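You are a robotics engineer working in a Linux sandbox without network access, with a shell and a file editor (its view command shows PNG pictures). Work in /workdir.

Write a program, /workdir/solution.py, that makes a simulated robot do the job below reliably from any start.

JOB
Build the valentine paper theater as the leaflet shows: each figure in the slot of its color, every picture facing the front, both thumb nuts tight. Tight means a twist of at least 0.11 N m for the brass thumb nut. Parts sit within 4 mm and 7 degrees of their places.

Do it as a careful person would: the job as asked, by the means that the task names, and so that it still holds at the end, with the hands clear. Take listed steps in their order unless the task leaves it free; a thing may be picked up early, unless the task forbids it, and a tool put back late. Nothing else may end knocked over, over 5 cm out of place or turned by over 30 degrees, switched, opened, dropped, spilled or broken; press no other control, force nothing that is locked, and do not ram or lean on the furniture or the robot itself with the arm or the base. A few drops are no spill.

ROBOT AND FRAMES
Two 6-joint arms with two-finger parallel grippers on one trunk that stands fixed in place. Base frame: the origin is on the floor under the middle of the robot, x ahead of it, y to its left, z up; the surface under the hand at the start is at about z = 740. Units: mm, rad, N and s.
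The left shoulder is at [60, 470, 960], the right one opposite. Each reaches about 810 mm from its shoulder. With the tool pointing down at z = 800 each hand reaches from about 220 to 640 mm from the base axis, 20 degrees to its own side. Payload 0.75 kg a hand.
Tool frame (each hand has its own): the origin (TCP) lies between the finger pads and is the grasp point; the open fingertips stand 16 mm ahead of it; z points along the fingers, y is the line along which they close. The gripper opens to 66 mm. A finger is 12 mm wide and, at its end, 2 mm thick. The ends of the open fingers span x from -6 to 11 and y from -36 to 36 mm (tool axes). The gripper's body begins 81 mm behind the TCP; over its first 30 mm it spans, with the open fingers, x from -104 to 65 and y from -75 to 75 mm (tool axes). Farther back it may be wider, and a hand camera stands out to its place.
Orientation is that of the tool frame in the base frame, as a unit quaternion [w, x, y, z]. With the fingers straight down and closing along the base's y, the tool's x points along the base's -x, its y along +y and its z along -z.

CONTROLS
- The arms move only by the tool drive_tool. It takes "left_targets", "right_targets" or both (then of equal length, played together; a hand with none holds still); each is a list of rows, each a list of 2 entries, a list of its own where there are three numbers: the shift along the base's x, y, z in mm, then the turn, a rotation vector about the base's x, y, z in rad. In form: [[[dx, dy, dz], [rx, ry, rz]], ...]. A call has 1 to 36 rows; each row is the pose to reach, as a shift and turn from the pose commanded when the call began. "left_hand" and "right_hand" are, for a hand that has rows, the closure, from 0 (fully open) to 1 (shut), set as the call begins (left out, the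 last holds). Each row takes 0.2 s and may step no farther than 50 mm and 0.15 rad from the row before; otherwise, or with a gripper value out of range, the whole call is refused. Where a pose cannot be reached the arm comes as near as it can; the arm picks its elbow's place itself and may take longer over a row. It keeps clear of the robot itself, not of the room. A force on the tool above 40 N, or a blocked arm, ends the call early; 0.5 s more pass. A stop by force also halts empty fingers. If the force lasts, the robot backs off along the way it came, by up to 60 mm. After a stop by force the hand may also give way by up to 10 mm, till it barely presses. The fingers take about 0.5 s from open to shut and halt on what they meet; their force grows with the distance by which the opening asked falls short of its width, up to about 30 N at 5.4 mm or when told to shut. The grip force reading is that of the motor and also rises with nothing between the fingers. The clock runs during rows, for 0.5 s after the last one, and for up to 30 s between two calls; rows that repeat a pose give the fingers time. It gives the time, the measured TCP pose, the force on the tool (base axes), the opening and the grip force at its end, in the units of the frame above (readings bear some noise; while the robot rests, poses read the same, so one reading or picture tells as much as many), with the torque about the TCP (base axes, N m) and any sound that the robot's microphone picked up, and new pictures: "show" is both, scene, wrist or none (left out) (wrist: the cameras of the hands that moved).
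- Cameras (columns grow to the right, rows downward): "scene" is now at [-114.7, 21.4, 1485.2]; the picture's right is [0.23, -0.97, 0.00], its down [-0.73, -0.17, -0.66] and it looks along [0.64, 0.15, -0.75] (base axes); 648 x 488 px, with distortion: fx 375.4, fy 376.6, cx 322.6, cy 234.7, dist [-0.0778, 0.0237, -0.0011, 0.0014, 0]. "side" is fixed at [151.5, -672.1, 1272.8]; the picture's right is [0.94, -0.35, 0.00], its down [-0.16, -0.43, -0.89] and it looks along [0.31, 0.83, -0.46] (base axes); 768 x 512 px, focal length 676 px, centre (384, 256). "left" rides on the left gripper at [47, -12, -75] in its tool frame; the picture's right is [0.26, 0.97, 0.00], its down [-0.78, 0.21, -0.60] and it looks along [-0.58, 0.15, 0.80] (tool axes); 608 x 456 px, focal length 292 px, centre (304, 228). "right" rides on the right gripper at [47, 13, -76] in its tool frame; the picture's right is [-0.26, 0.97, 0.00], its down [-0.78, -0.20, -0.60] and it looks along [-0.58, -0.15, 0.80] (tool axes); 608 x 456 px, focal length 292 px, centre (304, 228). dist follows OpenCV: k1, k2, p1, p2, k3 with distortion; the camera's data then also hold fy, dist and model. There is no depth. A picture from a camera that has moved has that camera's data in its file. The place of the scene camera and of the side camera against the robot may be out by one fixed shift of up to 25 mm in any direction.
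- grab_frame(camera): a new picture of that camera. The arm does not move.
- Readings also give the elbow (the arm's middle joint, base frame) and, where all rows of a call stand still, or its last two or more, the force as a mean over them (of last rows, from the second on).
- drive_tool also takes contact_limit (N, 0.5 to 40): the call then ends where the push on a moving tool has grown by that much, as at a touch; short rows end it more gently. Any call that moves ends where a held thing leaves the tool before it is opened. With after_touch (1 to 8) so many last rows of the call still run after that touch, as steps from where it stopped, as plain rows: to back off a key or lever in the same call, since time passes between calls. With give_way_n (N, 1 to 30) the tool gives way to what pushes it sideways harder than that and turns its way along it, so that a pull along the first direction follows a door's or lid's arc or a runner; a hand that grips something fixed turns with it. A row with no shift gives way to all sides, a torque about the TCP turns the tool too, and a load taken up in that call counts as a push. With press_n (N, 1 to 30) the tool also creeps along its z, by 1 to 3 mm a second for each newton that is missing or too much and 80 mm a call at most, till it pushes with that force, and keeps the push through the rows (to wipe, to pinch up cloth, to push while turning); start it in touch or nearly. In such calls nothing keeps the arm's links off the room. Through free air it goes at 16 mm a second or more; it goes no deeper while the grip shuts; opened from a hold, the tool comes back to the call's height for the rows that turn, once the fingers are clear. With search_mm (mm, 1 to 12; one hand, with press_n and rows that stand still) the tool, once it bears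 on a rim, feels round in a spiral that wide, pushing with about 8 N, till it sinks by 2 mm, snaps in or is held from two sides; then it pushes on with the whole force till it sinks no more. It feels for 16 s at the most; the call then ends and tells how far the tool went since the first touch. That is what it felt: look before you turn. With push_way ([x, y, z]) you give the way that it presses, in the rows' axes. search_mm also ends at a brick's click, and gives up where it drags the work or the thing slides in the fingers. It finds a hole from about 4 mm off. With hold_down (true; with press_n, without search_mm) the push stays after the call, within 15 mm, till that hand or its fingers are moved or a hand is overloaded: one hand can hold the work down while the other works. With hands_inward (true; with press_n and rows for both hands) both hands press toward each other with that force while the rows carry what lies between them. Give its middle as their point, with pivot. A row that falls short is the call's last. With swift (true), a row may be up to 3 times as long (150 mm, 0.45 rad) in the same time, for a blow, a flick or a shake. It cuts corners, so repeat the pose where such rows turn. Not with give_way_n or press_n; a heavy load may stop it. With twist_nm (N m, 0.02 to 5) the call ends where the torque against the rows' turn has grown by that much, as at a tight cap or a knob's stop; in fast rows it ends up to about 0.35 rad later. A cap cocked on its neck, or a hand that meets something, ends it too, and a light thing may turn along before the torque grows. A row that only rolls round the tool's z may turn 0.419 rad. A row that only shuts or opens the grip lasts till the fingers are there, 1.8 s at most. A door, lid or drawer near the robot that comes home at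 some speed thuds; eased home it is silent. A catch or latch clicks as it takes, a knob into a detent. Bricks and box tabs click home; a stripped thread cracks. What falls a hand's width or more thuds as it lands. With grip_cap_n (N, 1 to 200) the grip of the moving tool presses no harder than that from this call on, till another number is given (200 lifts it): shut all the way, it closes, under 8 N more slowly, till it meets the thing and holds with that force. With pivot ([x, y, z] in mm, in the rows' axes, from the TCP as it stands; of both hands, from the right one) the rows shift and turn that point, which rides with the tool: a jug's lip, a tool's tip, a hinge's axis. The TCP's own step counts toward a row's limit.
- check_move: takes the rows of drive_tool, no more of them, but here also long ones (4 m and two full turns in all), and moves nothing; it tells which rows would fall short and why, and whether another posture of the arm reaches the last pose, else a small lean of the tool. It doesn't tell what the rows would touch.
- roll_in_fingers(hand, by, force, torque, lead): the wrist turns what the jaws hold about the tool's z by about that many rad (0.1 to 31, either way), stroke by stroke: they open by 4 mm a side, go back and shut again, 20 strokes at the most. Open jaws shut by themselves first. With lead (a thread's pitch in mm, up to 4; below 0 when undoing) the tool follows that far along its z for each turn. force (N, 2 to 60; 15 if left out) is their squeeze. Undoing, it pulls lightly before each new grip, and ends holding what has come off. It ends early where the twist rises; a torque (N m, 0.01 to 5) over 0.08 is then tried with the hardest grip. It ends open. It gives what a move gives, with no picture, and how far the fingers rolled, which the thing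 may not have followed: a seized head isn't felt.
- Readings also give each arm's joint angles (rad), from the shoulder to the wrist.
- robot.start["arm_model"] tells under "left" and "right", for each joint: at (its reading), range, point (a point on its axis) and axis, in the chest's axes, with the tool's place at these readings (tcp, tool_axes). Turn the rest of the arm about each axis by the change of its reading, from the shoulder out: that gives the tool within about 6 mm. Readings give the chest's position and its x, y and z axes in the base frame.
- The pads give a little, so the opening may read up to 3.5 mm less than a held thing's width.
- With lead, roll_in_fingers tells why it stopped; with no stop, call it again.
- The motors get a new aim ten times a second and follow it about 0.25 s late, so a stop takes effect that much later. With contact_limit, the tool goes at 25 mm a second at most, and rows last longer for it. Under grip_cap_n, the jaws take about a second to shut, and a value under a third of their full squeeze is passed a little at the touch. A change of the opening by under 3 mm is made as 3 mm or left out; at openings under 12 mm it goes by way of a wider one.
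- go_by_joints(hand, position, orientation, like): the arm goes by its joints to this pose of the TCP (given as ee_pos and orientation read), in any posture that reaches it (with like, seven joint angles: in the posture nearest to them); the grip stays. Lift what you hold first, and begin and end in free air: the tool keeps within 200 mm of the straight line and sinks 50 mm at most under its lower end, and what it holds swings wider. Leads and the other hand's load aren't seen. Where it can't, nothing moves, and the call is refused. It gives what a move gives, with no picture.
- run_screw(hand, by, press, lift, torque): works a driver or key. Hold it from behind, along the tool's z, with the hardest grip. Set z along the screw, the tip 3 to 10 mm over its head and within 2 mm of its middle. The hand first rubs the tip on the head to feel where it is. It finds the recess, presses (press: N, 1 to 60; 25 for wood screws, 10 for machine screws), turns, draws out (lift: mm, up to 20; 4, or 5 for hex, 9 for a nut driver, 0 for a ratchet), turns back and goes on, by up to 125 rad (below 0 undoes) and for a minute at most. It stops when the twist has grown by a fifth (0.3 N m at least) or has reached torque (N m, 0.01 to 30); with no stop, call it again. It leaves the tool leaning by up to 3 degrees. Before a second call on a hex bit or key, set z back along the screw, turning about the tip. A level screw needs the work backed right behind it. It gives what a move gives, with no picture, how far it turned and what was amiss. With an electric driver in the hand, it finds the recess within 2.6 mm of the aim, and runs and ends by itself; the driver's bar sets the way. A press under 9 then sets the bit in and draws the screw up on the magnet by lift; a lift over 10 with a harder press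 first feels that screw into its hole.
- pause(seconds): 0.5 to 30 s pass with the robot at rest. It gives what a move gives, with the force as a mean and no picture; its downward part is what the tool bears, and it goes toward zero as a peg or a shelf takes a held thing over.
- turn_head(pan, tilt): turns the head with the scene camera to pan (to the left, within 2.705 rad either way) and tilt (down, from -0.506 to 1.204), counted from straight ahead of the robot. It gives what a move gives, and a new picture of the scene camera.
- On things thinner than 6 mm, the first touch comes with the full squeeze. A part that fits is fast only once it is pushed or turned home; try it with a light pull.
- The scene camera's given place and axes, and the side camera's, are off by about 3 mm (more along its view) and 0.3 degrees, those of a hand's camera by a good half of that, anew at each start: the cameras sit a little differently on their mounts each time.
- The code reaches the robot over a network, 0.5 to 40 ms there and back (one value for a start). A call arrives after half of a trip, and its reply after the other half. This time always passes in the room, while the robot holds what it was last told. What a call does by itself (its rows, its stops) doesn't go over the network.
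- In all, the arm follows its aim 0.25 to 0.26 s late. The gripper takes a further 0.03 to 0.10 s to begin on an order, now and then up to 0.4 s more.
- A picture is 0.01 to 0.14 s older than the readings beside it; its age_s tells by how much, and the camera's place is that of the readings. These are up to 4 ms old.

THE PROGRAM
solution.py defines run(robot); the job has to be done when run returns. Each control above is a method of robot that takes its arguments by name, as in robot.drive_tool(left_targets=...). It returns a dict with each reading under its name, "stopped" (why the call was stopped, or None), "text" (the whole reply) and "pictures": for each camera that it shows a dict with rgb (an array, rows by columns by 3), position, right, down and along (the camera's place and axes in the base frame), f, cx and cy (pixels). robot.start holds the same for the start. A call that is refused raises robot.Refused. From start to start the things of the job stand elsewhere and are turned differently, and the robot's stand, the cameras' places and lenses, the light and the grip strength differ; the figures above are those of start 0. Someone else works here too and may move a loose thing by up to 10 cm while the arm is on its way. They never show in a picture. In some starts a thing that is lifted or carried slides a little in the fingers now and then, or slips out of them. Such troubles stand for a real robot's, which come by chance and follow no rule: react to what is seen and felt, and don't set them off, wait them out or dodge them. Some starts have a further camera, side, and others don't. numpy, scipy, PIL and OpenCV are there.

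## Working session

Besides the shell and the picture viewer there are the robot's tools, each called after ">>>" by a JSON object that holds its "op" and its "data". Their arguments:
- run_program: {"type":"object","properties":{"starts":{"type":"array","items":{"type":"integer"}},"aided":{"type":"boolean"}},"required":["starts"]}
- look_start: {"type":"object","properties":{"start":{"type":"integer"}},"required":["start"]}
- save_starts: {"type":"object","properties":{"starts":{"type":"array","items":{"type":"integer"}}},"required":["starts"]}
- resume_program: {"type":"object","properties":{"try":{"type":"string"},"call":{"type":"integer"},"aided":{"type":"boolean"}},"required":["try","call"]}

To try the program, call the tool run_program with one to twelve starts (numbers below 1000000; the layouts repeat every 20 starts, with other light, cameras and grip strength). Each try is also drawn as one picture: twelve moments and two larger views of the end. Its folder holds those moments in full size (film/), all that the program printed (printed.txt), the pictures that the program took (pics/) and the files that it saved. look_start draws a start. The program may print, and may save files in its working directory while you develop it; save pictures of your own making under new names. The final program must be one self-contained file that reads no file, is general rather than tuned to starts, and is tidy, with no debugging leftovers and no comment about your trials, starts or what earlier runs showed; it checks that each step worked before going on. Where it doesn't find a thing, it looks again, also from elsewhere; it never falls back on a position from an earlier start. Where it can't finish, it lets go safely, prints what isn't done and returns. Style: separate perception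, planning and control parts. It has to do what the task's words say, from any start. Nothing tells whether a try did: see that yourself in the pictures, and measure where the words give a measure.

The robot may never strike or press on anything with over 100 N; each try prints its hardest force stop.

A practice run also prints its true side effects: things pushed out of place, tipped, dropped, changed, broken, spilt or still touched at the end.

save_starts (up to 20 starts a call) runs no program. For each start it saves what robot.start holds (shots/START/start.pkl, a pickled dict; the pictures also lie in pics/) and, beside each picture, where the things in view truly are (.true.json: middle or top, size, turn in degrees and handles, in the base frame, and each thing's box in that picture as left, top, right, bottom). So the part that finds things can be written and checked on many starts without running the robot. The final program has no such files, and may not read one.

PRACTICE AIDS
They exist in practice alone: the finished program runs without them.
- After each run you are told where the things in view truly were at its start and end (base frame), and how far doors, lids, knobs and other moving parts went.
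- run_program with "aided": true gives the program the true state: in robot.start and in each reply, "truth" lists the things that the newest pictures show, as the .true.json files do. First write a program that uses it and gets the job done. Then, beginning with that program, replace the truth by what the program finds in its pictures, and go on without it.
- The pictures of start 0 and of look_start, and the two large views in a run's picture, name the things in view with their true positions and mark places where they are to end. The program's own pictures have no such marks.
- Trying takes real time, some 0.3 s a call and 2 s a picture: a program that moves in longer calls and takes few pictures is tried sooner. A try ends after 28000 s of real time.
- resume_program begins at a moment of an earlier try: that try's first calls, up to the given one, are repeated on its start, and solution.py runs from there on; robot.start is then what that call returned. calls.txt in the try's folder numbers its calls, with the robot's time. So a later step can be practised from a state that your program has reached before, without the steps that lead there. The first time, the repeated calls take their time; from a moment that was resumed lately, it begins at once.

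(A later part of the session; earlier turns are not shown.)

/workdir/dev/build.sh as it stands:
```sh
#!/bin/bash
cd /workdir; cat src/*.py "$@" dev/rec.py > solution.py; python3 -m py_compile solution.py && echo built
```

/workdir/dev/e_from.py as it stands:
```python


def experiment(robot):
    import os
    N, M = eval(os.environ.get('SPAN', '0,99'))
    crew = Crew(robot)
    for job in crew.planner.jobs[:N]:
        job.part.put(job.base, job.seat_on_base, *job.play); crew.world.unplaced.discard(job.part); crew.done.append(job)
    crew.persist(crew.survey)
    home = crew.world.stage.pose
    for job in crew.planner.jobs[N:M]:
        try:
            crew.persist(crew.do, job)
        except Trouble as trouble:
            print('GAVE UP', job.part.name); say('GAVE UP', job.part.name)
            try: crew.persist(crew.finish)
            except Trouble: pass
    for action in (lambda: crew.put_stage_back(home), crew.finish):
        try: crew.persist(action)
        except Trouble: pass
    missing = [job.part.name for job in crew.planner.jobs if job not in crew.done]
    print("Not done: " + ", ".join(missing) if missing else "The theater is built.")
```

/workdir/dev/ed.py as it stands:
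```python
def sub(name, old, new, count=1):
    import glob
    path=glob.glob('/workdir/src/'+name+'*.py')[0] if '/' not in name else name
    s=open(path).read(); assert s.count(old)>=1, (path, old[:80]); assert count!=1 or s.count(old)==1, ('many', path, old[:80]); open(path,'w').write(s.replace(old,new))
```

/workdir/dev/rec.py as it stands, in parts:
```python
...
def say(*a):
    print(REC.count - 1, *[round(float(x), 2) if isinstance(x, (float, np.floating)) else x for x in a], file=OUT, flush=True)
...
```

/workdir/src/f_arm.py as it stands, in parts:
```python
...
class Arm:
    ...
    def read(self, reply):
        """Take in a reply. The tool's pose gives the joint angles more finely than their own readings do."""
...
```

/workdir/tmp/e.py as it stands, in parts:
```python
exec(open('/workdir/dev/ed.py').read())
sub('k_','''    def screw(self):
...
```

```bash
cd /workdir && cat /tmp/bash_jobs.1000/a1bc7fad7f59/stdout; tail -n 3 tmp/fake17/out.txt | cut -c1-200;  tail -n 3 tmp/fake0/out.txt | cut -c1-200; uptime
```

```text
==> tmp/f1.txt <==
  FAKE let go roof [-150.2    0.3  746.6   -0.     0.1 -179.9]
  FAKE call 33 TOUCH right stage -7.0
  FAKE call 60 TOUCH left mail box -1.2
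  FAKE call 65 TOUCH left stage -7.1
  FAKE call 413 TOUCH right red flat -1.4
  FAKE call 530 TOUCH left red flat -1.3

==> tmp/f2.txt <==
  FAKE let go roof [-150.4    0.4  746.4   -0.     0.1 -179.9]
  FAKE call 186 TOUCH left blue flat -1.0
  FAKE call 207 TOUCH right green flat -1.2
  FAKE call 474 TOUCH left red flat -1.2
The theater is built.
layout 0 calls 482 time 1150 not seated: [] {'left nut': np.float64(0.28), 'right nut': np.float64(0.37)} stage [ 40.8  -0.1 764.    0.    0.   -0.2] cpu 390
rss 176
19 PARK ROOF
33 PULL right [-22.1 -80.1  12.3   0.  140.    0. ] [  7. -39. -30.]
78 PULL left [-19.1  80.1  12.8   0.  150.    0. ] [  6.8 -28.   21.4]
125 PULL left [ -3.1  80.1  12.8   0.  150.    0. ] [ -5. -39. -20.]
169 PULL left [ -3.1  80.1  12.8   0.  150.    0. ] [-5.2  6.7  5. ]
269 PULL left [-44.8  71.   33.1   0.  140.    0. ] [  7. -65. -40.]
320 PULL left [-44.8  71.   33.1   0.  140.    0. ] [ 7. 65. 40.]
372 PULL left [-44.8  71.   33.1   0.  140.    0. ] [  7. -65. -40.]
419 PULL left [-44.8  71.   53.1   0.  140.    0. ] [-5. 52. 20.]
604 PULL right [-44.8 -71.   53.1   0.  140.    0. ] [  7. -65. -40.]
745 PULL left [-44.8  71.   33.1   0.  140.    0. ] [-5. 52. 30.]
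827   at handle [-1.3 -0.4 -0.2  0.  -0.1 -0.1] [0 0 0]
828   gripped 11.3
831   pulled [-1.1 -0.2 -0.  -0.   0.  -0.2] 0.9 0.86 [0 0 0] 11.3
682   pulled [-0.5 -0.2  0.   0.   0.  -0.1] 0.89 0.87 [0 0 0] 11.3
686   stage at [ 40.4  -0.2 764.   -0.   -0.   -0.1]
688 END cpu 388.56 sim 1150.3 wall 513.33
 02:45:33 up 20 min,  0 users,  load average: 0.65, 1.86, 1.47
```

```bash
cd /workdir && python3 - <<'E'
exec(open('dev/ed.py').read())
sub('/workdir/dev/e_from.py',"""    for job in crew.planner.jobs[N:M]:
""","""    for job in crew.planner.jobs[N:M]:
        if REC.time > float(os.environ.get('LIMIT', 1750)): return say('TIME LIMIT')
""")
E
dev/build.sh dev/e_from.py
```

```text
built
```

>>> {"op": "run_program", "data": {"starts": [106,118,117,100,101,102,105,107,109,112,114,103], "aided": true}}

```text
start 106: the program ran to its end; ended at 1859 s after 911 calls; force stops 0; side effects: none; picture: runs/025_start106/film.png
truly, at the start (base frame, mm): grooved side wall middle [635.0, 121.0, 826.0], turned -90.0 degrees; grooved side wall middle [635.0, -175.0, 826.0], turned 90.0 degrees; blue sky flat middle [690.0, -299.0, 810.0], turned -90.0 degrees; green garden flat middle [592.0, 245.0, 810.0], turned -90.0 degrees; pink hearts flat middle [590.0, -299.0, 810.0], turned -90.0 degrees; red curtain flat middle [690.0, 245.0, 810.0], turned -90.0 degrees; bear figure middle [490.0, -337.0, 790.0], turned -90.0 degrees; puppy figure middle [490.0, 282.0, 792.0], turned -90.0 degrees; lamb figure middle [455.0, 208.0, 786.0], turned -90.0 degrees; mail box figure middle [455.0, -262.0, 781.0], turned -90.0 degrees; yellow flower bush middle [490.0, -182.0, 768.0], turned -90.0 degrees; theater roof middle [469.0, -28.0, 766.0], turned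 -105.0 degrees; heart crest middle [490.0, 128.0, 783.0], turned -90.0 degrees; brass thumb nut middle [430.0, 108.0, 754.0], turned -90.0 degrees; brass thumb nut middle [415.0, -206.0, 754.0], turned -153.0 degrees; blue project board middle [560.0, -27.0, 752.0], turned -90.0 degrees
truly, at the end (base frame, mm): grooved side wall middle [520.0, 86.0, 826.0], turned -61.0 degrees; grooved side wall middle [589.0, -38.0, 826.0], turned 119.0 degrees; blue sky flat middle [694.0, -298.0, 810.0], turned -90.0 degrees; green garden flat middle [565.0, 30.0, 823.0], turned -61.0 degrees; pink hearts flat middle [544.0, 18.0, 823.0], turned -61.0 degrees; red curtain flat middle [692.0, 245.0, 810.0], turned -90.0 degrees; bear figure middle [545.0, 41.0, 792.0], turned -61.0 degrees; puppy figure middle [564.0, 5.0, 794.0], turned -61.0 degrees; lamb figure middle [576.0, 33.0, 788.0], turned -61.0 degrees; mail box figure middle [513.0, 50.0, 783.0], turned -61.0 degrees; yellow flower bush middle [490.0, -182.0, 768.0], turned -90.0 degrees; theater roof middle [555.0, 25.0, 893.0], turned -61.0 degrees; heart crest middle [489.0, 128.0, 783.0], turned -90.0 degrees; brass thumb nut middle [519.0, 89.0, 897.0], turned 168.0 degrees; brass thumb nut middle [415.0, -206.0, 754.0], turned -153.0 degrees; theater stage middle [551.0, 22.0, 756.0], turned -61.0 degrees
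Trouble: the fingers did not get the blue flat
Trouble: the fingers did not get the blue flat
Trouble: the fingers did not get the blue flat
Trouble: the fingers did not get the blue flat
Trouble: the fingers did not get the blue flat
GAVE UP blue flat
Trouble: the fingers did not get the red flat
Trouble: the fingers did not get the red flat
Trouble: the fingers did not get the red flat
Trouble: the fingers did not get the red flat
Trouble: the fingers did not get the red flat
GAVE UP red flat

start 118: the program ran to its end; ended at 1597 s after 804 calls; force stops 0; side effects: none; picture: runs/025_start118/film.png
truly, at the start (base frame, mm): grooved side wall middle [485.0, 121.0, 826.0], turned -90.0 degrees; grooved side wall middle [485.0, -175.0, 826.0], turned 90.0 degrees; blue sky flat middle [540.0, -299.0, 810.0], turned -90.0 degrees; green garden flat middle [442.0, 245.0, 810.0], turned -90.0 degrees; pink hearts flat middle [440.0, -299.0, 810.0], turned -90.0 degrees; red curtain flat middle [540.0, 245.0, 810.0], turned -90.0 degrees; bear figure middle [340.0, -337.0, 790.0], turned -90.0 degrees; puppy figure middle [340.0, 282.0, 792.0], turned -90.0 degrees; lamb figure middle [305.0, 208.0, 786.0], turned -90.0 degrees; mail box figure middle [305.0, -262.0, 781.0], turned -90.0 degrees; yellow flower bush middle [340.0, -182.0, 768.0], turned -90.0 degrees; theater roof middle [310.0, -27.0, 766.0], turned -90.0 degrees; heart crest middle [340.0, 128.0, 783.0], turned -90.0 degrees; brass thumb nut middle [297.0, 117.0, 754.0], turned -108.0 degrees; brass thumb nut middle [277.0, -194.0, 754.0], turned 28.0 degrees; blue project board middle [410.0, -27.0, 752.0], turned -90.0 degrees
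truly, at the end (base frame, mm): grooved side wall middle [453.0, 39.0, 826.0], turned -92.0 degrees; grooved side wall middle [450.0, -103.0, 826.0], turned 88.0 degrees; blue sky flat middle [487.0, -33.0, 823.0], turned -91.0 degrees; green garden flat middle [463.0, -32.0, 823.0], turned -91.0 degrees; pink hearts flat middle [439.0, -32.0, 823.0], turned -91.0 degrees; red curtain flat middle [416.0, -31.0, 823.0], turned -91.0 degrees; bear figure middle [451.0, -12.0, 792.0], turned -91.0 degrees; puppy figure middle [451.0, -53.0, 794.0], turned -91.0 degrees; lamb figure middle [475.0, -34.0, 788.0], turned -91.0 degrees; mail box figure middle [428.0, 12.0, 783.0], turned -91.0 degrees; yellow flower bush middle [398.0, -60.0, 770.0], turned -91.0 degrees; theater roof middle [452.0, -33.0, 893.0], turned -91.0 degrees; heart crest middle [452.0, -32.0, 924.0], turned -91.0 degrees; brass thumb nut middle [453.0, 41.0, 897.0], turned 12.0 degrees; brass thumb nut middle [449.0, -105.0, 897.0], turned -10.0 degrees
Trouble: the fingers did not get the stage
Trouble: the fingers did not get the stage
Trouble: the fingers did not get the stage
Trouble: the fingers did not get the stage
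The theater is built.

start 117: the program ran to its end; ended at 1873 s after 848 calls; force stops 0; side effects: none; picture: runs/025_start117/film.png
truly, at the start (base frame, mm): grooved side wall middle [635.0, 171.0, 826.0], turned -90.0 degrees; grooved side wall middle [635.0, -125.0, 826.0], turned 90.0 degrees; blue sky flat middle [690.0, -249.0, 810.0], turned -90.0 degrees; green garden flat middle [592.0, 295.0, 810.0], turned -90.0 degrees; pink hearts flat middle [590.0, -249.0, 810.0], turned -90.0 degrees; red curtain flat middle [690.0, 295.0, 810.0], turned -90.0 degrees; bear figure middle [490.0, -287.0, 790.0], turned -90.0 degrees; puppy figure middle [490.0, 332.0, 792.0], turned -90.0 degrees; lamb figure middle [455.0, 258.0, 786.0], turned -90.0 degrees; mail box figure middle [455.0, -212.0, 781.0], turned -90.0 degrees; yellow flower bush middle [490.0, -132.0, 768.0], turned -90.0 degrees; theater roof middle [438.0, 22.0, 763.0], turned 45.0 degrees; heart crest middle [490.0, 178.0, 783.0], turned -90.0 degrees; brass thumb nut middle [410.0, 148.0, 754.0], turned 148.0 degrees; brass thumb nut middle [430.0, -112.0, 754.0], turned -90.0 degrees; blue project board middle [560.0, 23.0, 752.0], turned -90.0 degrees
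truly, at the end (base frame, mm): grooved side wall middle [532.0, 139.0, 826.0], turned -73.0 degrees; grooved side wall middle [576.0, 4.0, 826.0], turned 108.0 degrees; blue sky flat middle [686.0, -249.0, 810.0], turned -90.0 degrees; green garden flat middle [566.0, 75.0, 823.0], turned -72.0 degrees; pink hearts flat middle [543.0, 67.0, 823.0], turned -72.0 degrees; red curtain flat middle [694.0, 295.0, 810.0], turned -90.0 degrees; bear figure middle [548.0, 90.0, 792.0], turned -73.0 degrees; puppy figure middle [560.0, 52.0, 794.0], turned -73.0 degrees; lamb figure middle [578.0, 77.0, 788.0], turned -73.0 degrees; mail box figure middle [518.0, 105.0, 783.0], turned -72.0 degrees; yellow flower bush middle [490.0, -133.0, 768.0], turned -89.0 degrees; theater roof middle [554.0, 72.0, 893.0], turned 108.0 degrees; heart crest middle [490.0, 178.0, 783.0], turned -90.0 degrees; brass thumb nut middle [531.0, 142.0, 897.0], turned 149.0 degrees; brass thumb nut middle [430.0, -112.0, 754.0], turned -90.0 degrees
Trouble: the fingers did not get the blue flat
Trouble: the fingers did not get the blue flat
Trouble: the fingers did not get the blue flat
Trouble: the fingers did not get the blue flat
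Trouble: the fingers did not get the blue flat
GAVE UP blue flat
Trouble: the fingers did not get the red flat
Trouble: the fingers did not get the red flat
Trouble: the fingers did not get the red flat
Trouble: the fingers did not get the red flat
Trouble: the fingers did not get the red flat
GAVE UP red flat
Trouble: the left nut does not sit at its place
Trouble: the left nut is not on its stud
Trouble: the left nut is not on its stud
Trouble: the left nut is not on its stud
Trouble: the left nut is not on its stud
GAVE UP left nut

start 100: the program ran to its end; ended at 1709 s after 837 calls; force stops 0; side effects: none; picture: runs/025_start100/film.png
truly, at the start (base frame, mm): grooved side wall middle [535.0, 221.0, 826.0], turned -90.0 degrees; grooved side wall middle [535.0, -75.0, 826.0], turned 90.0 degrees; blue sky flat middle [590.0, -199.0, 810.0], turned -90.0 degrees; green garden flat middle [492.0, 345.0, 810.0], turned -90.0 degrees; pink hearts flat middle [490.0, -199.0, 810.0], turned -90.0 degrees; red curtain flat middle [590.0, 345.0, 810.0], turned -90.0 degrees; bear figure middle [390.0, -237.0, 790.0], turned -90.0 degrees; puppy figure middle [390.0, 382.0, 792.0], turned -90.0 degrees; lamb figure middle [355.0, 308.0, 786.0], turned -90.0 degrees; mail box figure middle [355.0, -162.0, 781.0], turned -90.0 degrees; yellow flower bush middle [390.0, -82.0, 768.0], turned -90.0 degrees; theater roof middle [341.0, 121.0, 766.0], turned 4.0 degrees; heart crest middle [390.0, 228.0, 783.0], turned -90.0 degrees; brass thumb nut middle [347.0, 217.0, 754.0], turned -45.0 degrees; brass thumb nut middle [336.0, -102.0, 754.0], turned 165.0 degrees; blue project board middle [460.0, 73.0, 752.0], turned -90.0 degrees
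truly, at the end (base frame, mm): grooved side wall middle [506.0, 140.0, 826.0], turned -91.0 degrees; grooved side wall middle [504.0, -2.0, 826.0], turned 89.0 degrees; blue sky flat middle [541.0, 68.0, 823.0], turned -91.0 degrees; green garden flat middle [517.0, 69.0, 823.0], turned -91.0 degrees; pink hearts flat middle [493.0, 69.0, 823.0], turned -91.0 degrees; red curtain flat middle [469.0, 70.0, 823.0], turned -91.0 degrees; bear figure middle [505.0, 89.0, 792.0], turned -91.0 degrees; puppy figure middle [504.0, 49.0, 794.0], turned -92.0 degrees; lamb figure middle [529.0, 66.0, 788.0], turned -92.0 degrees; mail box figure middle [482.0, 113.0, 783.0], turned -92.0 degrees; yellow flower bush middle [452.0, 40.0, 770.0], turned -91.0 degrees; theater roof middle [505.0, 69.0, 893.0], turned 90.0 degrees; heart crest middle [505.0, 69.0, 924.0], turned -90.0 degrees; brass thumb nut middle [506.0, 142.0, 897.0], turned 26.0 degrees; brass thumb nut middle [503.0, -4.0, 897.0], turned 141.0 degrees
Trouble: the puppy does not sit at its place
The theater is built.

start 101: the program ran to its end; ended at 1762 s after 881 calls; force stops 0; side effects: none; picture: runs/025_start101/film.png
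truly, at the start (base frame, mm): grooved side wall middle [535.0, 171.0, 826.0], turned -90.0 degrees; grooved side wall middle [535.0, -125.0, 826.0], turned 90.0 degrees; blue sky flat middle [590.0, -249.0, 810.0], turned -90.0 degrees; green garden flat middle [492.0, 295.0, 810.0], turned -90.0 degrees; pink hearts flat middle [490.0, -249.0, 810.0], turned -90.0 degrees; red curtain flat middle [590.0, 295.0, 810.0], turned -90.0 degrees; bear figure middle [390.0, -287.0, 790.0], turned -90.0 degrees; puppy figure middle [390.0, 332.0, 792.0], turned -90.0 degrees; lamb figure middle [355.0, 258.0, 786.0], turned -90.0 degrees; mail box figure middle [355.0, -212.0, 781.0], turned -90.0 degrees; yellow flower bush middle [390.0, -132.0, 768.0], turned -90.0 degrees; theater roof middle [331.0, 32.0, 764.0], turned 130.0 degrees; heart crest middle [390.0, 178.0, 783.0], turned -90.0 degrees; brass thumb nut middle [320.0, 198.0, 754.0], turned 146.0 degrees; brass thumb nut middle [330.0, -112.0, 754.0], turned -90.0 degrees; theater stage middle [501.0, 23.0, 756.0], turned -90.0 degrees
truly, at the end (base frame, mm): grooved side wall middle [505.0, 90.0, 827.0], turned -93.0 degrees; grooved side wall middle [498.0, -51.0, 827.0], turned 87.0 degrees; blue sky flat middle [537.0, 18.0, 823.0], turned -93.0 degrees; green garden flat middle [513.0, 19.0, 823.0], turned -93.0 degrees; pink hearts flat middle [489.0, 21.0, 823.0], turned -93.0 degrees; red curtain flat middle [465.0, 22.0, 823.0], turned -93.0 degrees; bear figure middle [502.0, 39.0, 792.0], turned -93.0 degrees; puppy figure middle [500.0, -1.0, 794.0], turned -93.0 degrees; lamb figure middle [525.0, 16.0, 788.0], turned -93.0 degrees; mail box figure middle [479.0, 64.0, 783.0], turned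 -94.0 degrees; yellow flower bush middle [447.0, -7.0, 770.0], turned -93.0 degrees; theater roof middle [502.0, 20.0, 893.0], turned 88.0 degrees; heart crest middle [502.0, 21.0, 924.0], turned -93.0 degrees; brass thumb nut middle [505.0, 93.0, 897.0], turned 64.0 degrees; brass thumb nut middle [498.0, -53.0, 897.0], turned -134.0 degrees
Trouble: the fingers did not get the stage
Trouble: the fingers did not get the stage
Trouble: the fingers did not get the stage
Trouble: the fingers did not get the stage
Trouble: the fingers did not get the stage
The theater is built.

start 102: the program ran to its end; ended at 1441 s after 719 calls; force stops 0; side effects: none; picture: runs/025_start102/film.png
truly, at the start (base frame, mm): grooved side wall middle [485.0, 171.0, 826.0], turned -90.0 degrees; grooved side wall middle [485.0, -125.0, 826.0], turned 90.0 degrees; blue sky flat middle [540.0, -249.0, 810.0], turned -90.0 degrees; green garden flat middle [442.0, 295.0, 810.0], turned -90.0 degrees; pink hearts flat middle [440.0, -249.0, 810.0], turned -90.0 degrees; red curtain flat middle [540.0, 295.0, 810.0], turned -90.0 degrees; bear figure middle [340.0, -287.0, 790.0], turned -90.0 degrees; puppy figure middle [340.0, 332.0, 792.0], turned -90.0 degrees; lamb figure middle [305.0, 258.0, 786.0], turned -90.0 degrees; mail box figure middle [305.0, -212.0, 781.0], turned -90.0 degrees; yellow flower bush middle [340.0, -132.0, 768.0], turned -90.0 degrees; theater roof middle [310.0, 23.0, 766.0], turned -90.0 degrees; heart crest middle [340.0, 178.0, 783.0], turned -90.0 degrees; brass thumb nut middle [270.0, 228.0, 754.0], turned -153.0 degrees; brass thumb nut middle [260.0, -111.0, 754.0], turned 157.0 degrees; theater stage middle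 [451.0, 23.0, 756.0], turned -90.0 degrees
truly, at the end (base frame, mm): grooved side wall middle [457.0, 93.0, 826.0], turned -91.0 degrees; grooved side wall middle [455.0, -48.0, 826.0], turned 89.0 degrees; blue sky flat middle [491.0, 21.0, 823.0], turned -91.0 degrees; green garden flat middle [468.0, 22.0, 823.0], turned -91.0 degrees; pink hearts flat middle [444.0, 22.0, 823.0], turned -91.0 degrees; red curtain flat middle [420.0, 23.0, 823.0], turned -91.0 degrees; bear figure middle [456.0, 42.0, 792.0], turned -91.0 degrees; puppy figure middle [455.0, 2.0, 794.0], turned -91.0 degrees; lamb figure middle [480.0, 20.0, 788.0], turned -91.0 degrees; mail box figure middle [432.0, 66.0, 783.0], turned -91.0 degrees; yellow flower bush middle [403.0, -7.0, 770.0], turned -91.0 degrees; theater roof middle [456.0, 22.0, 893.0], turned -91.0 degrees; heart crest middle [456.0, 23.0, 924.0], turned -91.0 degrees; brass thumb nut middle [457.0, 96.0, 897.0], turned 140.0 degrees; brass thumb nut middle [455.0, -51.0, 897.0], turned 82.0 degrees
The theater is built.

start 105: the program ran to its end; ended at 1775 s after 788 calls; force stops 0; side effects: none; picture: runs/025_start105/film.png
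truly, at the start (base frame, mm): grooved side wall middle [585.0, 171.0, 826.0], turned -90.0 degrees; grooved side wall middle [585.0, -125.0, 826.0], turned 90.0 degrees; blue sky flat middle [640.0, -249.0, 810.0], turned -90.0 degrees; green garden flat middle [542.0, 295.0, 810.0], turned -90.0 degrees; pink hearts flat middle [540.0, -249.0, 810.0], turned -90.0 degrees; red curtain flat middle [640.0, 295.0, 810.0], turned -90.0 degrees; bear figure middle [440.0, -287.0, 790.0], turned -90.0 degrees; puppy figure middle [440.0, 332.0, 792.0], turned -90.0 degrees; lamb figure middle [405.0, 258.0, 786.0], turned -90.0 degrees; mail box figure middle [405.0, -212.0, 781.0], turned -90.0 degrees; yellow flower bush middle [440.0, -132.0, 768.0], turned -90.0 degrees; theater roof middle [390.0, 56.0, 765.0], turned 13.0 degrees; heart crest middle [440.0, 178.0, 783.0], turned -90.0 degrees; brass thumb nut middle [370.0, 223.0, 754.0], turned 120.0 degrees; brass thumb nut middle [380.0, -112.0, 754.0], turned -90.0 degrees; blue project board middle [510.0, 23.0, 752.0], turned -90.0 degrees
truly, at the end (base frame, mm): grooved side wall middle [514.0, 81.0, 826.0], turned -91.0 degrees; grooved side wall middle [511.0, -60.0, 826.0], turned 89.0 degrees; blue sky flat middle [549.0, 10.0, 823.0], turned -91.0 degrees; green garden flat middle [525.0, 11.0, 823.0], turned -91.0 degrees; pink hearts flat middle [501.0, 11.0, 823.0], turned -91.0 degrees; red curtain flat middle [477.0, 12.0, 823.0], turned -91.0 degrees; bear figure middle [513.0, 31.0, 792.0], turned -91.0 degrees; puppy figure middle [512.0, -10.0, 794.0], turned -91.0 degrees; lamb figure middle [537.0, 8.0, 788.0], turned -91.0 degrees; mail box figure middle [490.0, 54.0, 783.0],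 turned -91.0 degrees; yellow flower bush middle [440.0, -132.0, 768.0], turned -90.0 degrees; theater roof middle [513.0, 11.0, 893.0], turned 90.0 degrees; heart crest middle [440.0, 178.0, 783.0], turned -90.0 degrees; brass thumb nut middle [514.0, 84.0, 897.0], turned 75.0 degrees; brass thumb nut middle [511.0, -63.0, 897.0], turned -137.0 degrees; theater stage middle [509.0, 11.0, 756.0], turned -91.0 degrees
Trouble: the left nut does not sit at its place
Trouble: the left nut is not on its stud
Trouble: the left nut is not on its stud
Trouble: the left nut is not on its stud
Trouble: the left nut is not on its stud
GAVE UP left nut

start 107: the program ran to its end; ended at 1746 s after 829 calls; force stops 0; side effects: none; picture: runs/025_start107/film.png
truly, at the start (base frame, mm): grooved side wall middle [535.0, 121.0, 826.0], turned -90.0 degrees; grooved side wall middle [535.0, -175.0, 826.0], turned 90.0 degrees; blue sky flat middle [590.0, -299.0, 810.0], turned -90.0 degrees; green garden flat middle [492.0, 245.0, 810.0], turned -90.0 degrees; pink hearts flat middle [490.0, -299.0, 810.0], turned -90.0 degrees; red curtain flat middle [590.0, 245.0, 810.0], turned -90.0 degrees; bear figure middle [390.0, -337.0, 790.0], turned -90.0 degrees; puppy figure middle [390.0, 282.0, 792.0], turned -90.0 degrees; lamb figure middle [355.0, 208.0, 786.0], turned -90.0 degrees; mail box figure middle [355.0, -262.0, 781.0], turned -90.0 degrees; yellow flower bush middle [390.0, -182.0, 768.0], turned -90.0 degrees; theater roof middle [351.0, -31.0, 766.0], turned -112.0 degrees; heart crest middle [390.0, 128.0, 783.0], turned -90.0 degrees; brass thumb nut middle [330.0, 108.0, 754.0], turned -90.0 degrees; brass thumb nut middle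 [314.0, -192.0, 754.0], turned 36.0 degrees; blue project board middle [460.0, -27.0, 752.0], turned -90.0 degrees
truly, at the end (base frame, mm): grooved side wall middle [503.0, 40.0, 826.0], turned -92.0 degrees; grooved side wall middle [499.0, -102.0, 826.0], turned 88.0 degrees; blue sky flat middle [537.0, -32.0, 823.0], turned -91.0 degrees; green garden flat middle [513.0, -31.0, 823.0], turned -92.0 degrees; pink hearts flat middle [489.0, -30.0, 823.0], turned -92.0 degrees; red curtain flat middle [466.0, -30.0, 823.0], turned -91.0 degrees; bear figure middle [501.0, -12.0, 792.0], turned -92.0 degrees; puppy figure middle [500.0, -52.0, 794.0], turned -92.0 degrees; lamb figure middle [525.0, -34.0, 788.0], turned -92.0 degrees; mail box figure middle [478.0, 13.0, 783.0], turned -91.0 degrees; yellow flower bush middle [448.0, -59.0, 770.0], turned -92.0 degrees; theater roof middle [500.0, -31.0, 893.0], turned -92.0 degrees; heart crest middle [500.0, -31.0, 924.0], turned -92.0 degrees; brass thumb nut middle [503.0, 42.0, 897.0], turned -136.0 degrees; brass thumb nut middle [499.0, -104.0, 897.0], turned -4.0 degrees
Trouble: the right nut is not on its stud
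Trouble: the right nut is not on its stud
Trouble: the right nut is not on its stud
The theater is built.

start 109: the program ran to its end; ended at 1516 s after 733 calls; force stops 0; side effects: none; picture: runs/025_start109/film.png
truly, at the start (base frame, mm): grooved side wall middle [535.0, 221.0, 826.0], turned -90.0 degrees; grooved side wall middle [535.0, -75.0, 826.0], turned 90.0 degrees; blue sky flat middle [590.0, -199.0, 810.0], turned -90.0 degrees; green garden flat middle [492.0, 345.0, 810.0], turned -90.0 degrees; pink hearts flat middle [490.0, -199.0, 810.0], turned -90.0 degrees; red curtain flat middle [590.0, 345.0, 810.0], turned -90.0 degrees; bear figure middle [390.0, -237.0, 790.0], turned -90.0 degrees; puppy figure middle [390.0, 382.0, 792.0], turned -90.0 degrees; lamb figure middle [355.0, 308.0, 786.0], turned -90.0 degrees; mail box figure middle [355.0, -162.0, 781.0], turned -90.0 degrees; yellow flower bush middle [390.0, -82.0, 768.0], turned -90.0 degrees; theater roof middle [315.0, 69.0, 761.0], turned -94.0 degrees; heart crest middle [390.0, 228.0, 783.0], turned -90.0 degrees; brass thumb nut middle [330.0, 208.0, 754.0], turned -90.0 degrees; brass thumb nut middle [330.0, -62.0, 754.0], turned -90.0 degrees; blue project board middle [460.0, 73.0, 752.0], turned -90.0 degrees
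truly, at the end (base frame, mm): grooved side wall middle [504.0, 141.0, 826.0], turned -91.0 degrees; grooved side wall middle [503.0, 0.0, 826.0], turned 89.0 degrees; blue sky flat middle [539.0, 70.0, 823.0], turned -91.0 degrees; green garden flat middle [515.0, 71.0, 823.0], turned -91.0 degrees; pink hearts flat middle [491.0, 71.0, 823.0], turned -91.0 degrees; red curtain flat middle [468.0, 71.0, 823.0], turned -90.0 degrees; bear figure middle [504.0, 90.0, 792.0], turned -91.0 degrees; puppy figure middle [503.0, 50.0, 794.0], turned -91.0 degrees; lamb figure middle [527.0, 68.0, 788.0], turned -91.0 degrees; mail box figure middle [480.0, 114.0, 783.0], turned -91.0 degrees; yellow flower bush middle [451.0, 41.0, 770.0], turned -91.0 degrees; theater roof middle [504.0, 71.0, 893.0], turned 90.0 degrees; heart crest middle [504.0, 71.0, 924.0], turned -90.0 degrees; brass thumb nut middle [504.0, 144.0, 897.0], turned -114.0 degrees; brass thumb nut middle [503.0, -2.0, 897.0], turned -131.0 degrees
Trouble: the fingers did not get the stage
The theater is built.

start 112: the program ran to its end; ended at 1624 s after 835 calls; force stops 0; side effects: none; picture: runs/025_start112/film.png
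truly, at the start (base frame, mm): grooved side wall middle [535.0, 121.0, 826.0], turned -90.0 degrees; grooved side wall middle [535.0, -175.0, 826.0], turned 90.0 degrees; blue sky flat middle [590.0, -299.0, 810.0], turned -90.0 degrees; green garden flat middle [492.0, 245.0, 810.0], turned -90.0 degrees; pink hearts flat middle [490.0, -299.0, 810.0], turned -90.0 degrees; red curtain flat middle [590.0, 245.0, 810.0], turned -90.0 degrees; bear figure middle [390.0, -337.0, 790.0], turned -90.0 degrees; puppy figure middle [390.0, 282.0, 792.0], turned -90.0 degrees; lamb figure middle [355.0, 208.0, 786.0], turned -90.0 degrees; mail box figure middle [355.0, -262.0, 781.0], turned -90.0 degrees; yellow flower bush middle [390.0, -182.0, 768.0], turned -90.0 degrees; theater roof middle [360.0, -27.0, 766.0], turned -90.0 degrees; heart crest middle [390.0, 128.0, 783.0], turned -90.0 degrees; brass thumb nut middle [330.0, 108.0, 754.0], turned -90.0 degrees; brass thumb nut middle [330.0, -162.0, 754.0], turned -90.0 degrees; blue project board middle [460.0, -27.0, 752.0], turned -90.0 degrees
truly, at the end (base frame, mm): grooved side wall middle [502.0, 39.0, 826.0], turned -92.0 degrees; grooved side wall middle [498.0, -102.0, 826.0], turned 88.0 degrees; blue sky flat middle [536.0, -32.0, 823.0], turned -92.0 degrees; green garden flat middle [512.0, -31.0, 823.0], turned -92.0 degrees; pink hearts flat middle [488.0, -30.0, 823.0], turned -92.0 degrees; red curtain flat middle [465.0, -31.0, 823.0], turned -92.0 degrees; bear figure middle [500.0, -12.0, 792.0], turned -92.0 degrees; puppy figure middle [499.0, -52.0, 794.0], turned -92.0 degrees; lamb figure middle [524.0, -34.0, 788.0], turned -92.0 degrees; mail box figure middle [477.0, 12.0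, 783.0], turned -92.0 degrees; yellow flower bush middle [447.0, -60.0, 770.0], turned -92.0 degrees; theater roof middle [501.0, -31.0, 893.0], turned -92.0 degrees; heart crest middle [501.0, -31.0, 924.0], turned -91.0 degrees; brass thumb nut middle [503.0, 42.0, 897.0], turned -160.0 degrees; brass thumb nut middle [383.0, -61.0, 760.0], turned 94.0 degrees
Trouble: the right nut is not where it was seen
Trouble: the right nut is not on its stud
Trouble: the right nut is not on its stud
Trouble: the right nut is not on its stud
Trouble: the right nut is not on its stud
GAVE UP right nut
Trouble: the fingers did not get the stage
Trouble: the fingers did not get the stage
Trouble: the fingers did not get the stage
Not done: right nut

start 114: the program ran to its end; ended at 2122 s after 1076 calls; force stops 1, the hardest at 40 N; side effects: none; picture: runs/025_start114/film.png
truly, at the start (base frame, mm): grooved side wall middle [585.0, 171.0, 826.0], turned -90.0 degrees; grooved side wall middle [585.0, -125.0, 826.0], turned 90.0 degrees; blue sky flat middle [640.0, -249.0, 810.0], turned -90.0 degrees; green garden flat middle [542.0, 295.0, 810.0], turned -90.0 degrees; pink hearts flat middle [540.0, -249.0, 810.0], turned -90.0 degrees; red curtain flat middle [640.0, 295.0, 810.0], turned -90.0 degrees; bear figure middle [440.0, -287.0, 790.0], turned -90.0 degrees; puppy figure middle [440.0, 332.0, 792.0], turned -90.0 degrees; lamb figure middle [405.0, 258.0, 786.0], turned -90.0 degrees; mail box figure middle [405.0, -212.0, 781.0], turned -90.0 degrees; yellow flower bush middle [440.0, -132.0, 768.0], turned -90.0 degrees; theater roof middle [410.0, 23.0, 766.0], turned -90.0 degrees; heart crest middle [440.0, 178.0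, 783.0], turned -90.0 degrees; brass thumb nut middle [380.0, 158.0, 754.0], turned -90.0 degrees; brass thumb nut middle [385.0, -150.0, 754.0], turned -34.0 degrees; blue project board middle [510.0, 23.0, 752.0], turned -90.0 degrees
truly, at the end (base frame, mm): grooved side wall middle [505.0, 70.0, 826.0], turned -90.0 degrees; grooved side wall middle [505.0, -72.0, 826.0], turned 89.0 degrees; blue sky flat middle [542.0, -2.0, 823.0], turned -90.0 degrees; green garden flat middle [518.0, -1.0, 823.0], turned -90.0 degrees; pink hearts flat middle [493.0, -1.0, 823.0], turned -90.0 degrees; red curtain flat middle [470.0, -1.0, 823.0], turned -90.0 degrees; bear figure middle [506.0, 18.0, 792.0], turned -91.0 degrees; puppy figure middle [505.0, -22.0, 794.0], turned -90.0 degrees; lamb figure middle [529.0, -3.0, 788.0], turned -90.0 degrees; mail box figure middle [482.0, 41.0, 783.0], turned -90.0 degrees; yellow flower bush middle [441.0, -131.0, 768.0], turned -90.0 degrees; theater roof middle [506.0, -1.0, 893.0], turned -90.0 degrees; heart crest middle [441.0, 179.0, 783.0], turned -90.0 degrees; brass thumb nut middle [505.0, 72.0, 897.0], turned -123.0 degrees; brass thumb nut middle [505.0, -75.0, 897.0], turned -63.0 degrees
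Trouble: the bush does not go in
Trouble: the bush does not go in
Trouble: the bush does not go in
Trouble: the bush does not go in
Trouble: the bush does not go in
GAVE UP bush
Trouble: the right arm stopped: stopped in row 3 (right hand): the force on the tool passed its limit at 40 N (the readings are from after the stop); the commanded pose is now the measured one

start 103: the program ran to its end; ended at 1441 s after 697 calls; force stops 0; side effects: none; picture: runs/025_start103/film.png
truly, at the start (base frame, mm): grooved side wall middle [535.0, 221.0, 826.0], turned -90.0 degrees; grooved side wall middle [535.0, -75.0, 826.0], turned 90.0 degrees; blue sky flat middle [590.0, -199.0, 810.0], turned -90.0 degrees; green garden flat middle [492.0, 345.0, 810.0], turned -90.0 degrees; pink hearts flat middle [490.0, -199.0, 810.0], turned -90.0 degrees; red curtain flat middle [590.0, 345.0, 810.0], turned -90.0 degrees; bear figure middle [390.0, -237.0, 790.0], turned -90.0 degrees; puppy figure middle [390.0, 382.0, 792.0], turned -90.0 degrees; lamb figure middle [355.0, 308.0, 786.0], turned -90.0 degrees; mail box figure middle [355.0, -162.0, 781.0], turned -90.0 degrees; yellow flower bush middle [390.0, -82.0, 768.0], turned -90.0 degrees; theater roof middle [312.0, 60.0, 761.0], turned 72.0 degrees; heart crest middle [390.0, 228.0, 783.0], turned -90.0 degrees; brass thumb nut middle [330.0, 208.0, 754.0], turned -90.0 degrees; brass thumb nut middle [330.0, -62.0, 754.0], turned -90.0 degrees; blue project board middle [460.0, 73.0, 752.0], turned -90.0 degrees
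truly, at the end (base frame, mm): grooved side wall middle [505.0, 143.0, 826.0], turned -91.0 degrees; grooved side wall middle [502.0, 1.0, 826.0], turned 89.0 degrees; blue sky flat middle [539.0, 71.0, 823.0], turned -91.0 degrees; green garden flat middle [515.0, 71.0, 823.0], turned -91.0 degrees; pink hearts flat middle [491.0, 72.0, 823.0], turned -91.0 degrees; red curtain flat middle [468.0, 72.0, 823.0], turned -91.0 degrees; bear figure middle [504.0, 91.0, 792.0], turned -91.0 degrees; puppy figure middle [503.0, 51.0, 794.0], turned -91.0 degrees; lamb figure middle [527.0, 69.0, 788.0], turned -91.0 degrees; mail box figure middle [480.0, 115.0, 783.0], turned -91.0 degrees; yellow flower bush middle [451.0, 43.0, 770.0], turned -91.0 degrees; theater roof middle [504.0, 71.0, 893.0], turned 89.0 degrees; heart crest middle [504.0, 71.0, 924.0], turned -91.0 degrees; brass thumb nut middle [505.0, 145.0, 897.0], turned -108.0 degrees; brass thumb nut middle [502.0, -2.0, 897.0], turned -131.0 degrees
The theater is built.
```

```bash
cd /workdir
for s in 100 101 102 103 105 106 107 109 112 114 117 118; do echo "== $s $(tail -1 runs/025_start$s/out.txt | cut -c1-80) $(grep -c 'left the tool' runs/025_start$s/out.txt)"; done; grep -h TEXT runs/025_start*/out.txt | cut -d' ' -f2- | cut -c1-150 | sed 's/[0-9]\+/N/g' | sort | uniq -c | sort -rn | head
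```

```text
== 100 837 END cpu 471.22 sim 1708.6 wall 8647.25 0
== 101 881 END cpu 704.14 sim 1762.1 wall 9211.55 0
== 102 719 END cpu 294.58 sim 1441.3 wall 6929.12 0
== 103 697 END cpu 331.42 sim 1440.9 wall 7353.57 0
== 105 788 END cpu 531.52 sim 1774.8 wall 8250.9 0
== 106 911 END cpu 571.57 sim 1858.1 wall 8364.97 0
== 107 829 END cpu 488.53 sim 1745.8 wall 8342.44 0
== 109 733 END cpu 336.86 sim 1516.3 wall 7668.46 0
== 112 835 END cpu 439.59 sim 1624.0 wall 7936.48 0
== 114 1076 END cpu 554.91 sim 2121.7 wall 12290.03 0
== 117 848 END cpu 628.04 sim 1872.7 wall 7925.58 0
== 118 804 END cpu 329.92 sim 1597.5 wall 7712.69 0
     10 TEXT ['stops so far: N, the hardest at N N']
      1 TEXT ['stops so far: N, the hardest at N N', 'stopped in row N (right hand): the force on the tool passed its limit at N N (the readings are from af
      1 TEXT ['heard: thud']
```

```bash
cd /workdir && grep -E "JOB|closed|approach|TROUBLE" runs/025_start106/out.txt | grep -A7 -m2 "JOB blue flat" | cut -c1-200; grep -E "JOB|closed|approach|TROUBLE" runs/025_start117/out.txt | grep -A7 -m1 "JOB red flat" | cut -c1-200; for s in 100 105 107 114; do grep -E "JOB|closed" runs/025_start$s/out.txt | grep -A1 "flat" | grep -v "^--" | cut -c1-130; done
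```

```text
440 JOB blue flat right 4.04 tilt 42.0 sweep 0.0 drop 5 skew -12
447   approach blue flat [225.     0.67] 0.66
449   approach blue flat [240.    0.6] 0.61
453   closed 4.6 [-0.5  0.1 -0.2  0.   0.4 -1. ] [ 8.2 -1.4  4.4]
454 TROUBLE the fingers did not get the blue flat
459 JOB blue flat right 4.04 tilt 42.0 sweep 0.0 drop 5 skew -12
461   approach blue flat [223.     0.65] 0.65
463   approach blue flat [245.    0.6] 0.63
466   closed 4.3 [ 0.8 -2.  -0.3  0.2  0.  -0.7] [15.2 -0.7  0.3]
467 TROUBLE the fingers did not get the blue flat
472 JOB blue flat right 4.04 tilt 42.0 sweep 0.0 drop 5 skew -12
474   approach blue flat [220.     0.66] 0.65
476   approach blue flat [237.     0.61] 0.62
593 JOB red flat left 2.94 tilt 38.0 sweep 0.0 drop 5 skew 10
597   approach red flat [228.     0.82] 0.78
599   approach red flat [217.     0.76] 0.75
601   closed 3.7 [ 0.1  0.  -0.6  0.   0.1  0.1] [0.9 1.3 4.1]
602 TROUBLE the fingers did not get the red flat
607 JOB red flat left 2.94 tilt 38.0 sweep 0.0 drop 5 skew 10
609   approach red flat [220.     0.77] 0.77
611   approach red flat [215.     0.77] 0.78
255 JOB blue flat right 1.38 tilt 42.0 sweep 0.0 drop 5 skew -2
264   closed 1.8 [ 0.6 -0.1  0.2  0.2  0.1  0.1] [-6.9 -2.9  1.7]
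294 JOB green flat left 0.71 tilt 38.0 sweep 0.0 drop 5 skew 0
301   closed 1.8 [-0.3 -0.3  0.3  0.1  0.2 -0.3] [-0.6  2.1  4.5]
325 JOB pink flat right 0.91 tilt 42.0 sweep 0.0 drop 10 skew 0
336   closed 1.8 [ 0.4  0.7  0.4  0.1  0.1 -0.1] [-6.3 -1.8  0.5]
361 JOB red flat left 0.5 tilt 22.0 sweep 0.0 drop 0 skew 2
370   closed 1.8 [-0.3  0.7  0.1 -0.2  0.1 -0. ] [-5.6  1.9  3.4]
289 JOB blue flat right 3.19 tilt 46.0 sweep 0.0 drop 20 skew -2
299   closed 2.0 [0.8 0.6 0.4 0.  0.2 0.1] [-11.6  -2.    1.4]
324 JOB green flat left 1.88 tilt 46.0 sweep 0.0 drop 10 skew 0
334   closed 1.8 [-0.3 -0.4 -0.3  0.2 -0.2  0.1] [2.9 1.3 4.3]
359 JOB pink flat right 1.49 tilt 46.0 sweep 0.0 drop 10 skew 0
369   closed 1.8 [-0.2 -0.2 -0.3 -0.1  0.3  0. ] [2.4 1.3 0.5]
394 JOB red flat left 1.32 tilt 38.0 sweep 0.0 drop 5 skew 4
405   closed 2.0 [-0.4  0.7 -0.6 -0.   0.2  0.4] [2.6 0.5 2.4]
254 JOB blue flat right 0.7 tilt 38.0 sweep 0.0 drop 0 skew -2
263   closed 1.9 [-0.6 -0.3  0.8  0.1  0.2  0. ] [ 0.6 -1.9  4.5]
287 JOB green flat left 1.27 tilt 46.0 sweep 0.0 drop 10 skew 0
299   closed 1.8 [ 1.4 -0.8 -1.3  0.1  0.1  0.1] [ 6.6 -2.  -0.7]
323 JOB pink flat right 0.48 tilt 30.0 sweep 0.0 drop 5 skew 0
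330   closed 1.8 [ 0.7 -0.2  1.  -0.1  0.2  0.2] [-0.8 -0.8  3.9]
354 JOB red flat left 0.71 tilt 30.0 sweep 0.0 drop 5 skew 2
364   closed 2.1 [-0.   0.8  0.5  0.1 -0.   0.1] [0.  1.  3.5]
253 JOB blue flat right 3.38 tilt 46.0 sweep 0.0 drop 20 skew -4
265   closed 2.2 [-0.7 -0.9 -1.4  0.  -0.  -0.4] [7.2 1.  0.9]
289 JOB green flat left 2.13 tilt 46.0 sweep 0.0 drop 10 skew 0
300   closed 1.8 [ 0.4  0.4 -0.6  0.3 -0.1  0. ] [ 8.1  0.  -0.3]
331 JOB pink flat right 1.43 tilt 46.0 sweep 0.0 drop 10 skew 0
341   closed 1.8 [ 0.6  1.  -0.4 -0.2  0.3 -0.2] [ 1.  -0.3  3.2]
366 JOB red flat left 1.55 tilt 42.0 sweep 0.0 drop 10 skew 4
377   closed 2.1 [ 0.   0.2  0.7  0.1  0.3 -0.2] [3.3 0.2 3.7]
```

```bash
cd /workdir && grep -n -A400 "JOB right nut" runs/025_start112/out.txt | head -64 | cut -d- -f2- | cut -c1-210
```

```text
286:542 JOB right nut right 1.02 tilt 0.0 sweep 144.0 drop 0 skew 0
545   approach right nut [63.  0.] 0.65
545 TROUBLE the right nut is not where it was seen
549    stage 0.58 [ -6.7   6.8 764.    0.    0.   -0. ]
549    candidate right nut 0.88 1.44 [-100.1 -183.3  748.     0.     0.     0. ]
549    candidate right nut 0.35 0.35 [  42. -148.  748.    0.    0.    0.]
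549    candidate right nut 0.35 0.35 [ 42. 148. 748.   0.   0.   0.]
550 glance [94.    0.66] [14.    0.75]
294:550 JOB right nut right 1.13 tilt 0.0 sweep 144.0 drop 0 skew 0
552   approach right nut [61.    0.73] 0.77
554   approach right nut [63.    0.65] 0.76
556   closed 22.4 [ 0.3  0.5  0.1 -0.1  0.  -0.5] [-1.2 -0.9  3.1]
560   lookout [-47.78 305.5   22.04]
563    WIDE right nut 0.48 0.64 [ 1.5  1.7 -2.6  3.3 -2.6 -0. ]
563   measure [ 0.5  1.7 19.4  3.4 -2.6  0.3] grip [-0.5 -0.2  2.5  0.2 -4.2  0. ] F [7.7 6.9 0.6] [12.   0.6] [51.    0.71] 0.6 0.64
565    WIDE right nut 0.0 0.39 [ 0.5  0.7  3.3  2.7 -2.  -0. ]
566    WIDE right nut 0.51 0.68 [ 0.5  0.6 -3.3 -0.9  0.6 -0. ]
566   measure [ 0.2  0.2 13.9  0.3 -0.3  0.2] grip [-0.7 -0.3  3.   0.3 -4.4  0. ] F [-10.6  -9.7  -2.8] [9.   0.61] [50.    0.75] 0.59 0.63
567     peck [-0. -0.] [0.38 0.53 2.13] [7.2 5.9 1.6]
568    WIDE right nut 0.01 0.38 [ 0.3  0.4  3.8  1.8 -1.4 -0. ]
569    WIDE right nut 0.52 0.71 [ 0.4  0.5 -3.1 -1.1  0.7 -0. ]
569   measure [ 0.4  0.3 12.3 -0.  -0.3  0.1] grip [-0.6 -0.3  2.8  0.4 -4.1  0.1] F [7.2 5.9 1.6] [10.    0.56] [51.    0.78] 0.58 0.67
570     peck [-0.3 -0.3] [-0.84  0.36 -1.21] [10.4 10.8  0. ]
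571      lower 4.0 [-0.51  0.29  7.78] [8.9 8.7 0.6]
572      lower 1.5 [-0.11  0.57  7.37] [9.7 9.9 4.5]
573    WIDE right nut 0.1 0.22 [ 0.8  1.   3.1  6.9 -5.  -0.1]
574   measure [-0.6  0.4  9.   0.9 -0.9  0.1] grip [ 0.2 -0.3  1.1  0.4 -4.6  0.1] F [9.7 9.9 4.5] [9.   0.35] [49.    0.71] 0.6 0.65
574     NOT HOME
575     peck [-0.  -0.6] [ 0.95 -1.48 -1.22] [10.4 11.1  3. ]
576      lower 4.0 [ 0.85 -1.5   8.84] [6.1 6.6 1.9]
577    WIDE right nut 0.13 0.29 [ 0.3  0.3  2.5  3.1 -2.3 -0. ]
578    WIDE right nut 0.48 0.71 [ 0.5  0.6 -3.8 -1.3  0.9 -0. ]
578   measure [ 0.9 -1.1  7.4 -0.2 -0.1  0.1] grip [-0.6 -0.3  2.8  0.5 -4.1  0.1] F [6.1 6.6 1.9] [10.    0.43] [53.    0.77] 0.59 0.66
579     peck [-0.45 -0.6 ] [-0.01 -0.92 -2.32] [ 9.6  9.3 -0.4]
580      lower 4.0 [-0.02 -0.87  7.67] [10.9 10.6  1.9]
581      lower 1.5 [-0.   -1.    7.64] [7.  6.6 1.3]
582     peck [-0.75 -0.15] [-1.98  0.17  0.42] [ 3.3  1.9 -0.4]
583    WIDE right nut 0.04 0.4 [ 0.4  0.5  3.5  2.8 -2.1 -0. ]
584    WIDE right nut 0.52 0.72 [ 0.4  0.5 -3.2 -1.   0.7 -0. ]
584   measure [-2.   0.5 10.3  0.3 -0.   0. ] grip [-0.6 -0.4  2.8  0.6 -4.1  0.1] F [ 3.3  1.9 -0.4] [11.    0.57] [52.    0.79] 0.59 0.68
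585     peck [0.45 0.6 ] [0.53 0.64 2.08] [ 5.6  4.7 -0.1]
586     peck [-0.75 -0.45] [-0.76 -1.56 -2.69] [11.6 10.6  0.2]
587      lower 4.0 [-1.02 -1.76  7.42] [-0.1 -0.1 -2.4]
588      lower 1.5 [-0.08 -0.95  7.2 ] [10.3  9.9  3.7]
590   measure [ 0.2 -0.7  7.3  0.5 -0.5 -0. ] grip [-0.6 -0.4  2.8  0.6 -4.1  0.1] F [10.3  9.9  3.7] [11.    0.09] [52.    0.78] 0.62 0.65
592     stroke 0.4 height 5.6 [0.08] off [1.7 3.6 5.2] 22.4 [6.1 4.  1.1]
595     nut 6.18 [65.    0.02] 0.7 stage [ -6.2   6.2 764.    0.   -0.   -0. ]
595 TROUBLE the right nut is not on its stud
599    stage 0.55 [ -6.6   6.6 764.    0.   -0.   -0. ]
605 inspect [0.  0.  7.6 0.  0.  0. ] [47.    0.02] [30.    0.32]
606 glance [93.    0.66]
337:606 JOB right nut right 0.98 tilt 0.0 sweep 144.0 drop 0 skew 0
608     nut 7.59 [62.    0.02] 0.7 stage [ -6.7   6.6 764.    0.   -0.   -0. ]
608 TROUBLE the right nut is not on its stud
610    stage 0.57 [ -6.7   6.7 764.    0.   -0.   -0. ]
615    WIDE right nut 0.04 0.34 [ 0.7 -0.4  1.4  0.8  0.8 -0. ]
616 inspect [ 0.8 -0.4  9.   0.8  0.8 -0. ] [50.    0.01] [28.   0.4]
617 glance [94.    0.66]
344:617 JOB right nut right 0.97 tilt 0.0 sweep 144.0 drop 0 skew 0
619     nut 8.95 [61.    0.06] 0.71 stage [ -6.8   6.6 764.    0.   -0.   -0.1]
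619 TROUBLE the right nut is not on its stud
621    stage 0.56 [ -6.8   6.7 764.    0.   -0.   -0.1]
627 inspect [ 1.  -1.8  9.5  0.4 -0.1 -0. ] [51.    0.03] [34.    0.27]
628 glance [92.    0.67]
```

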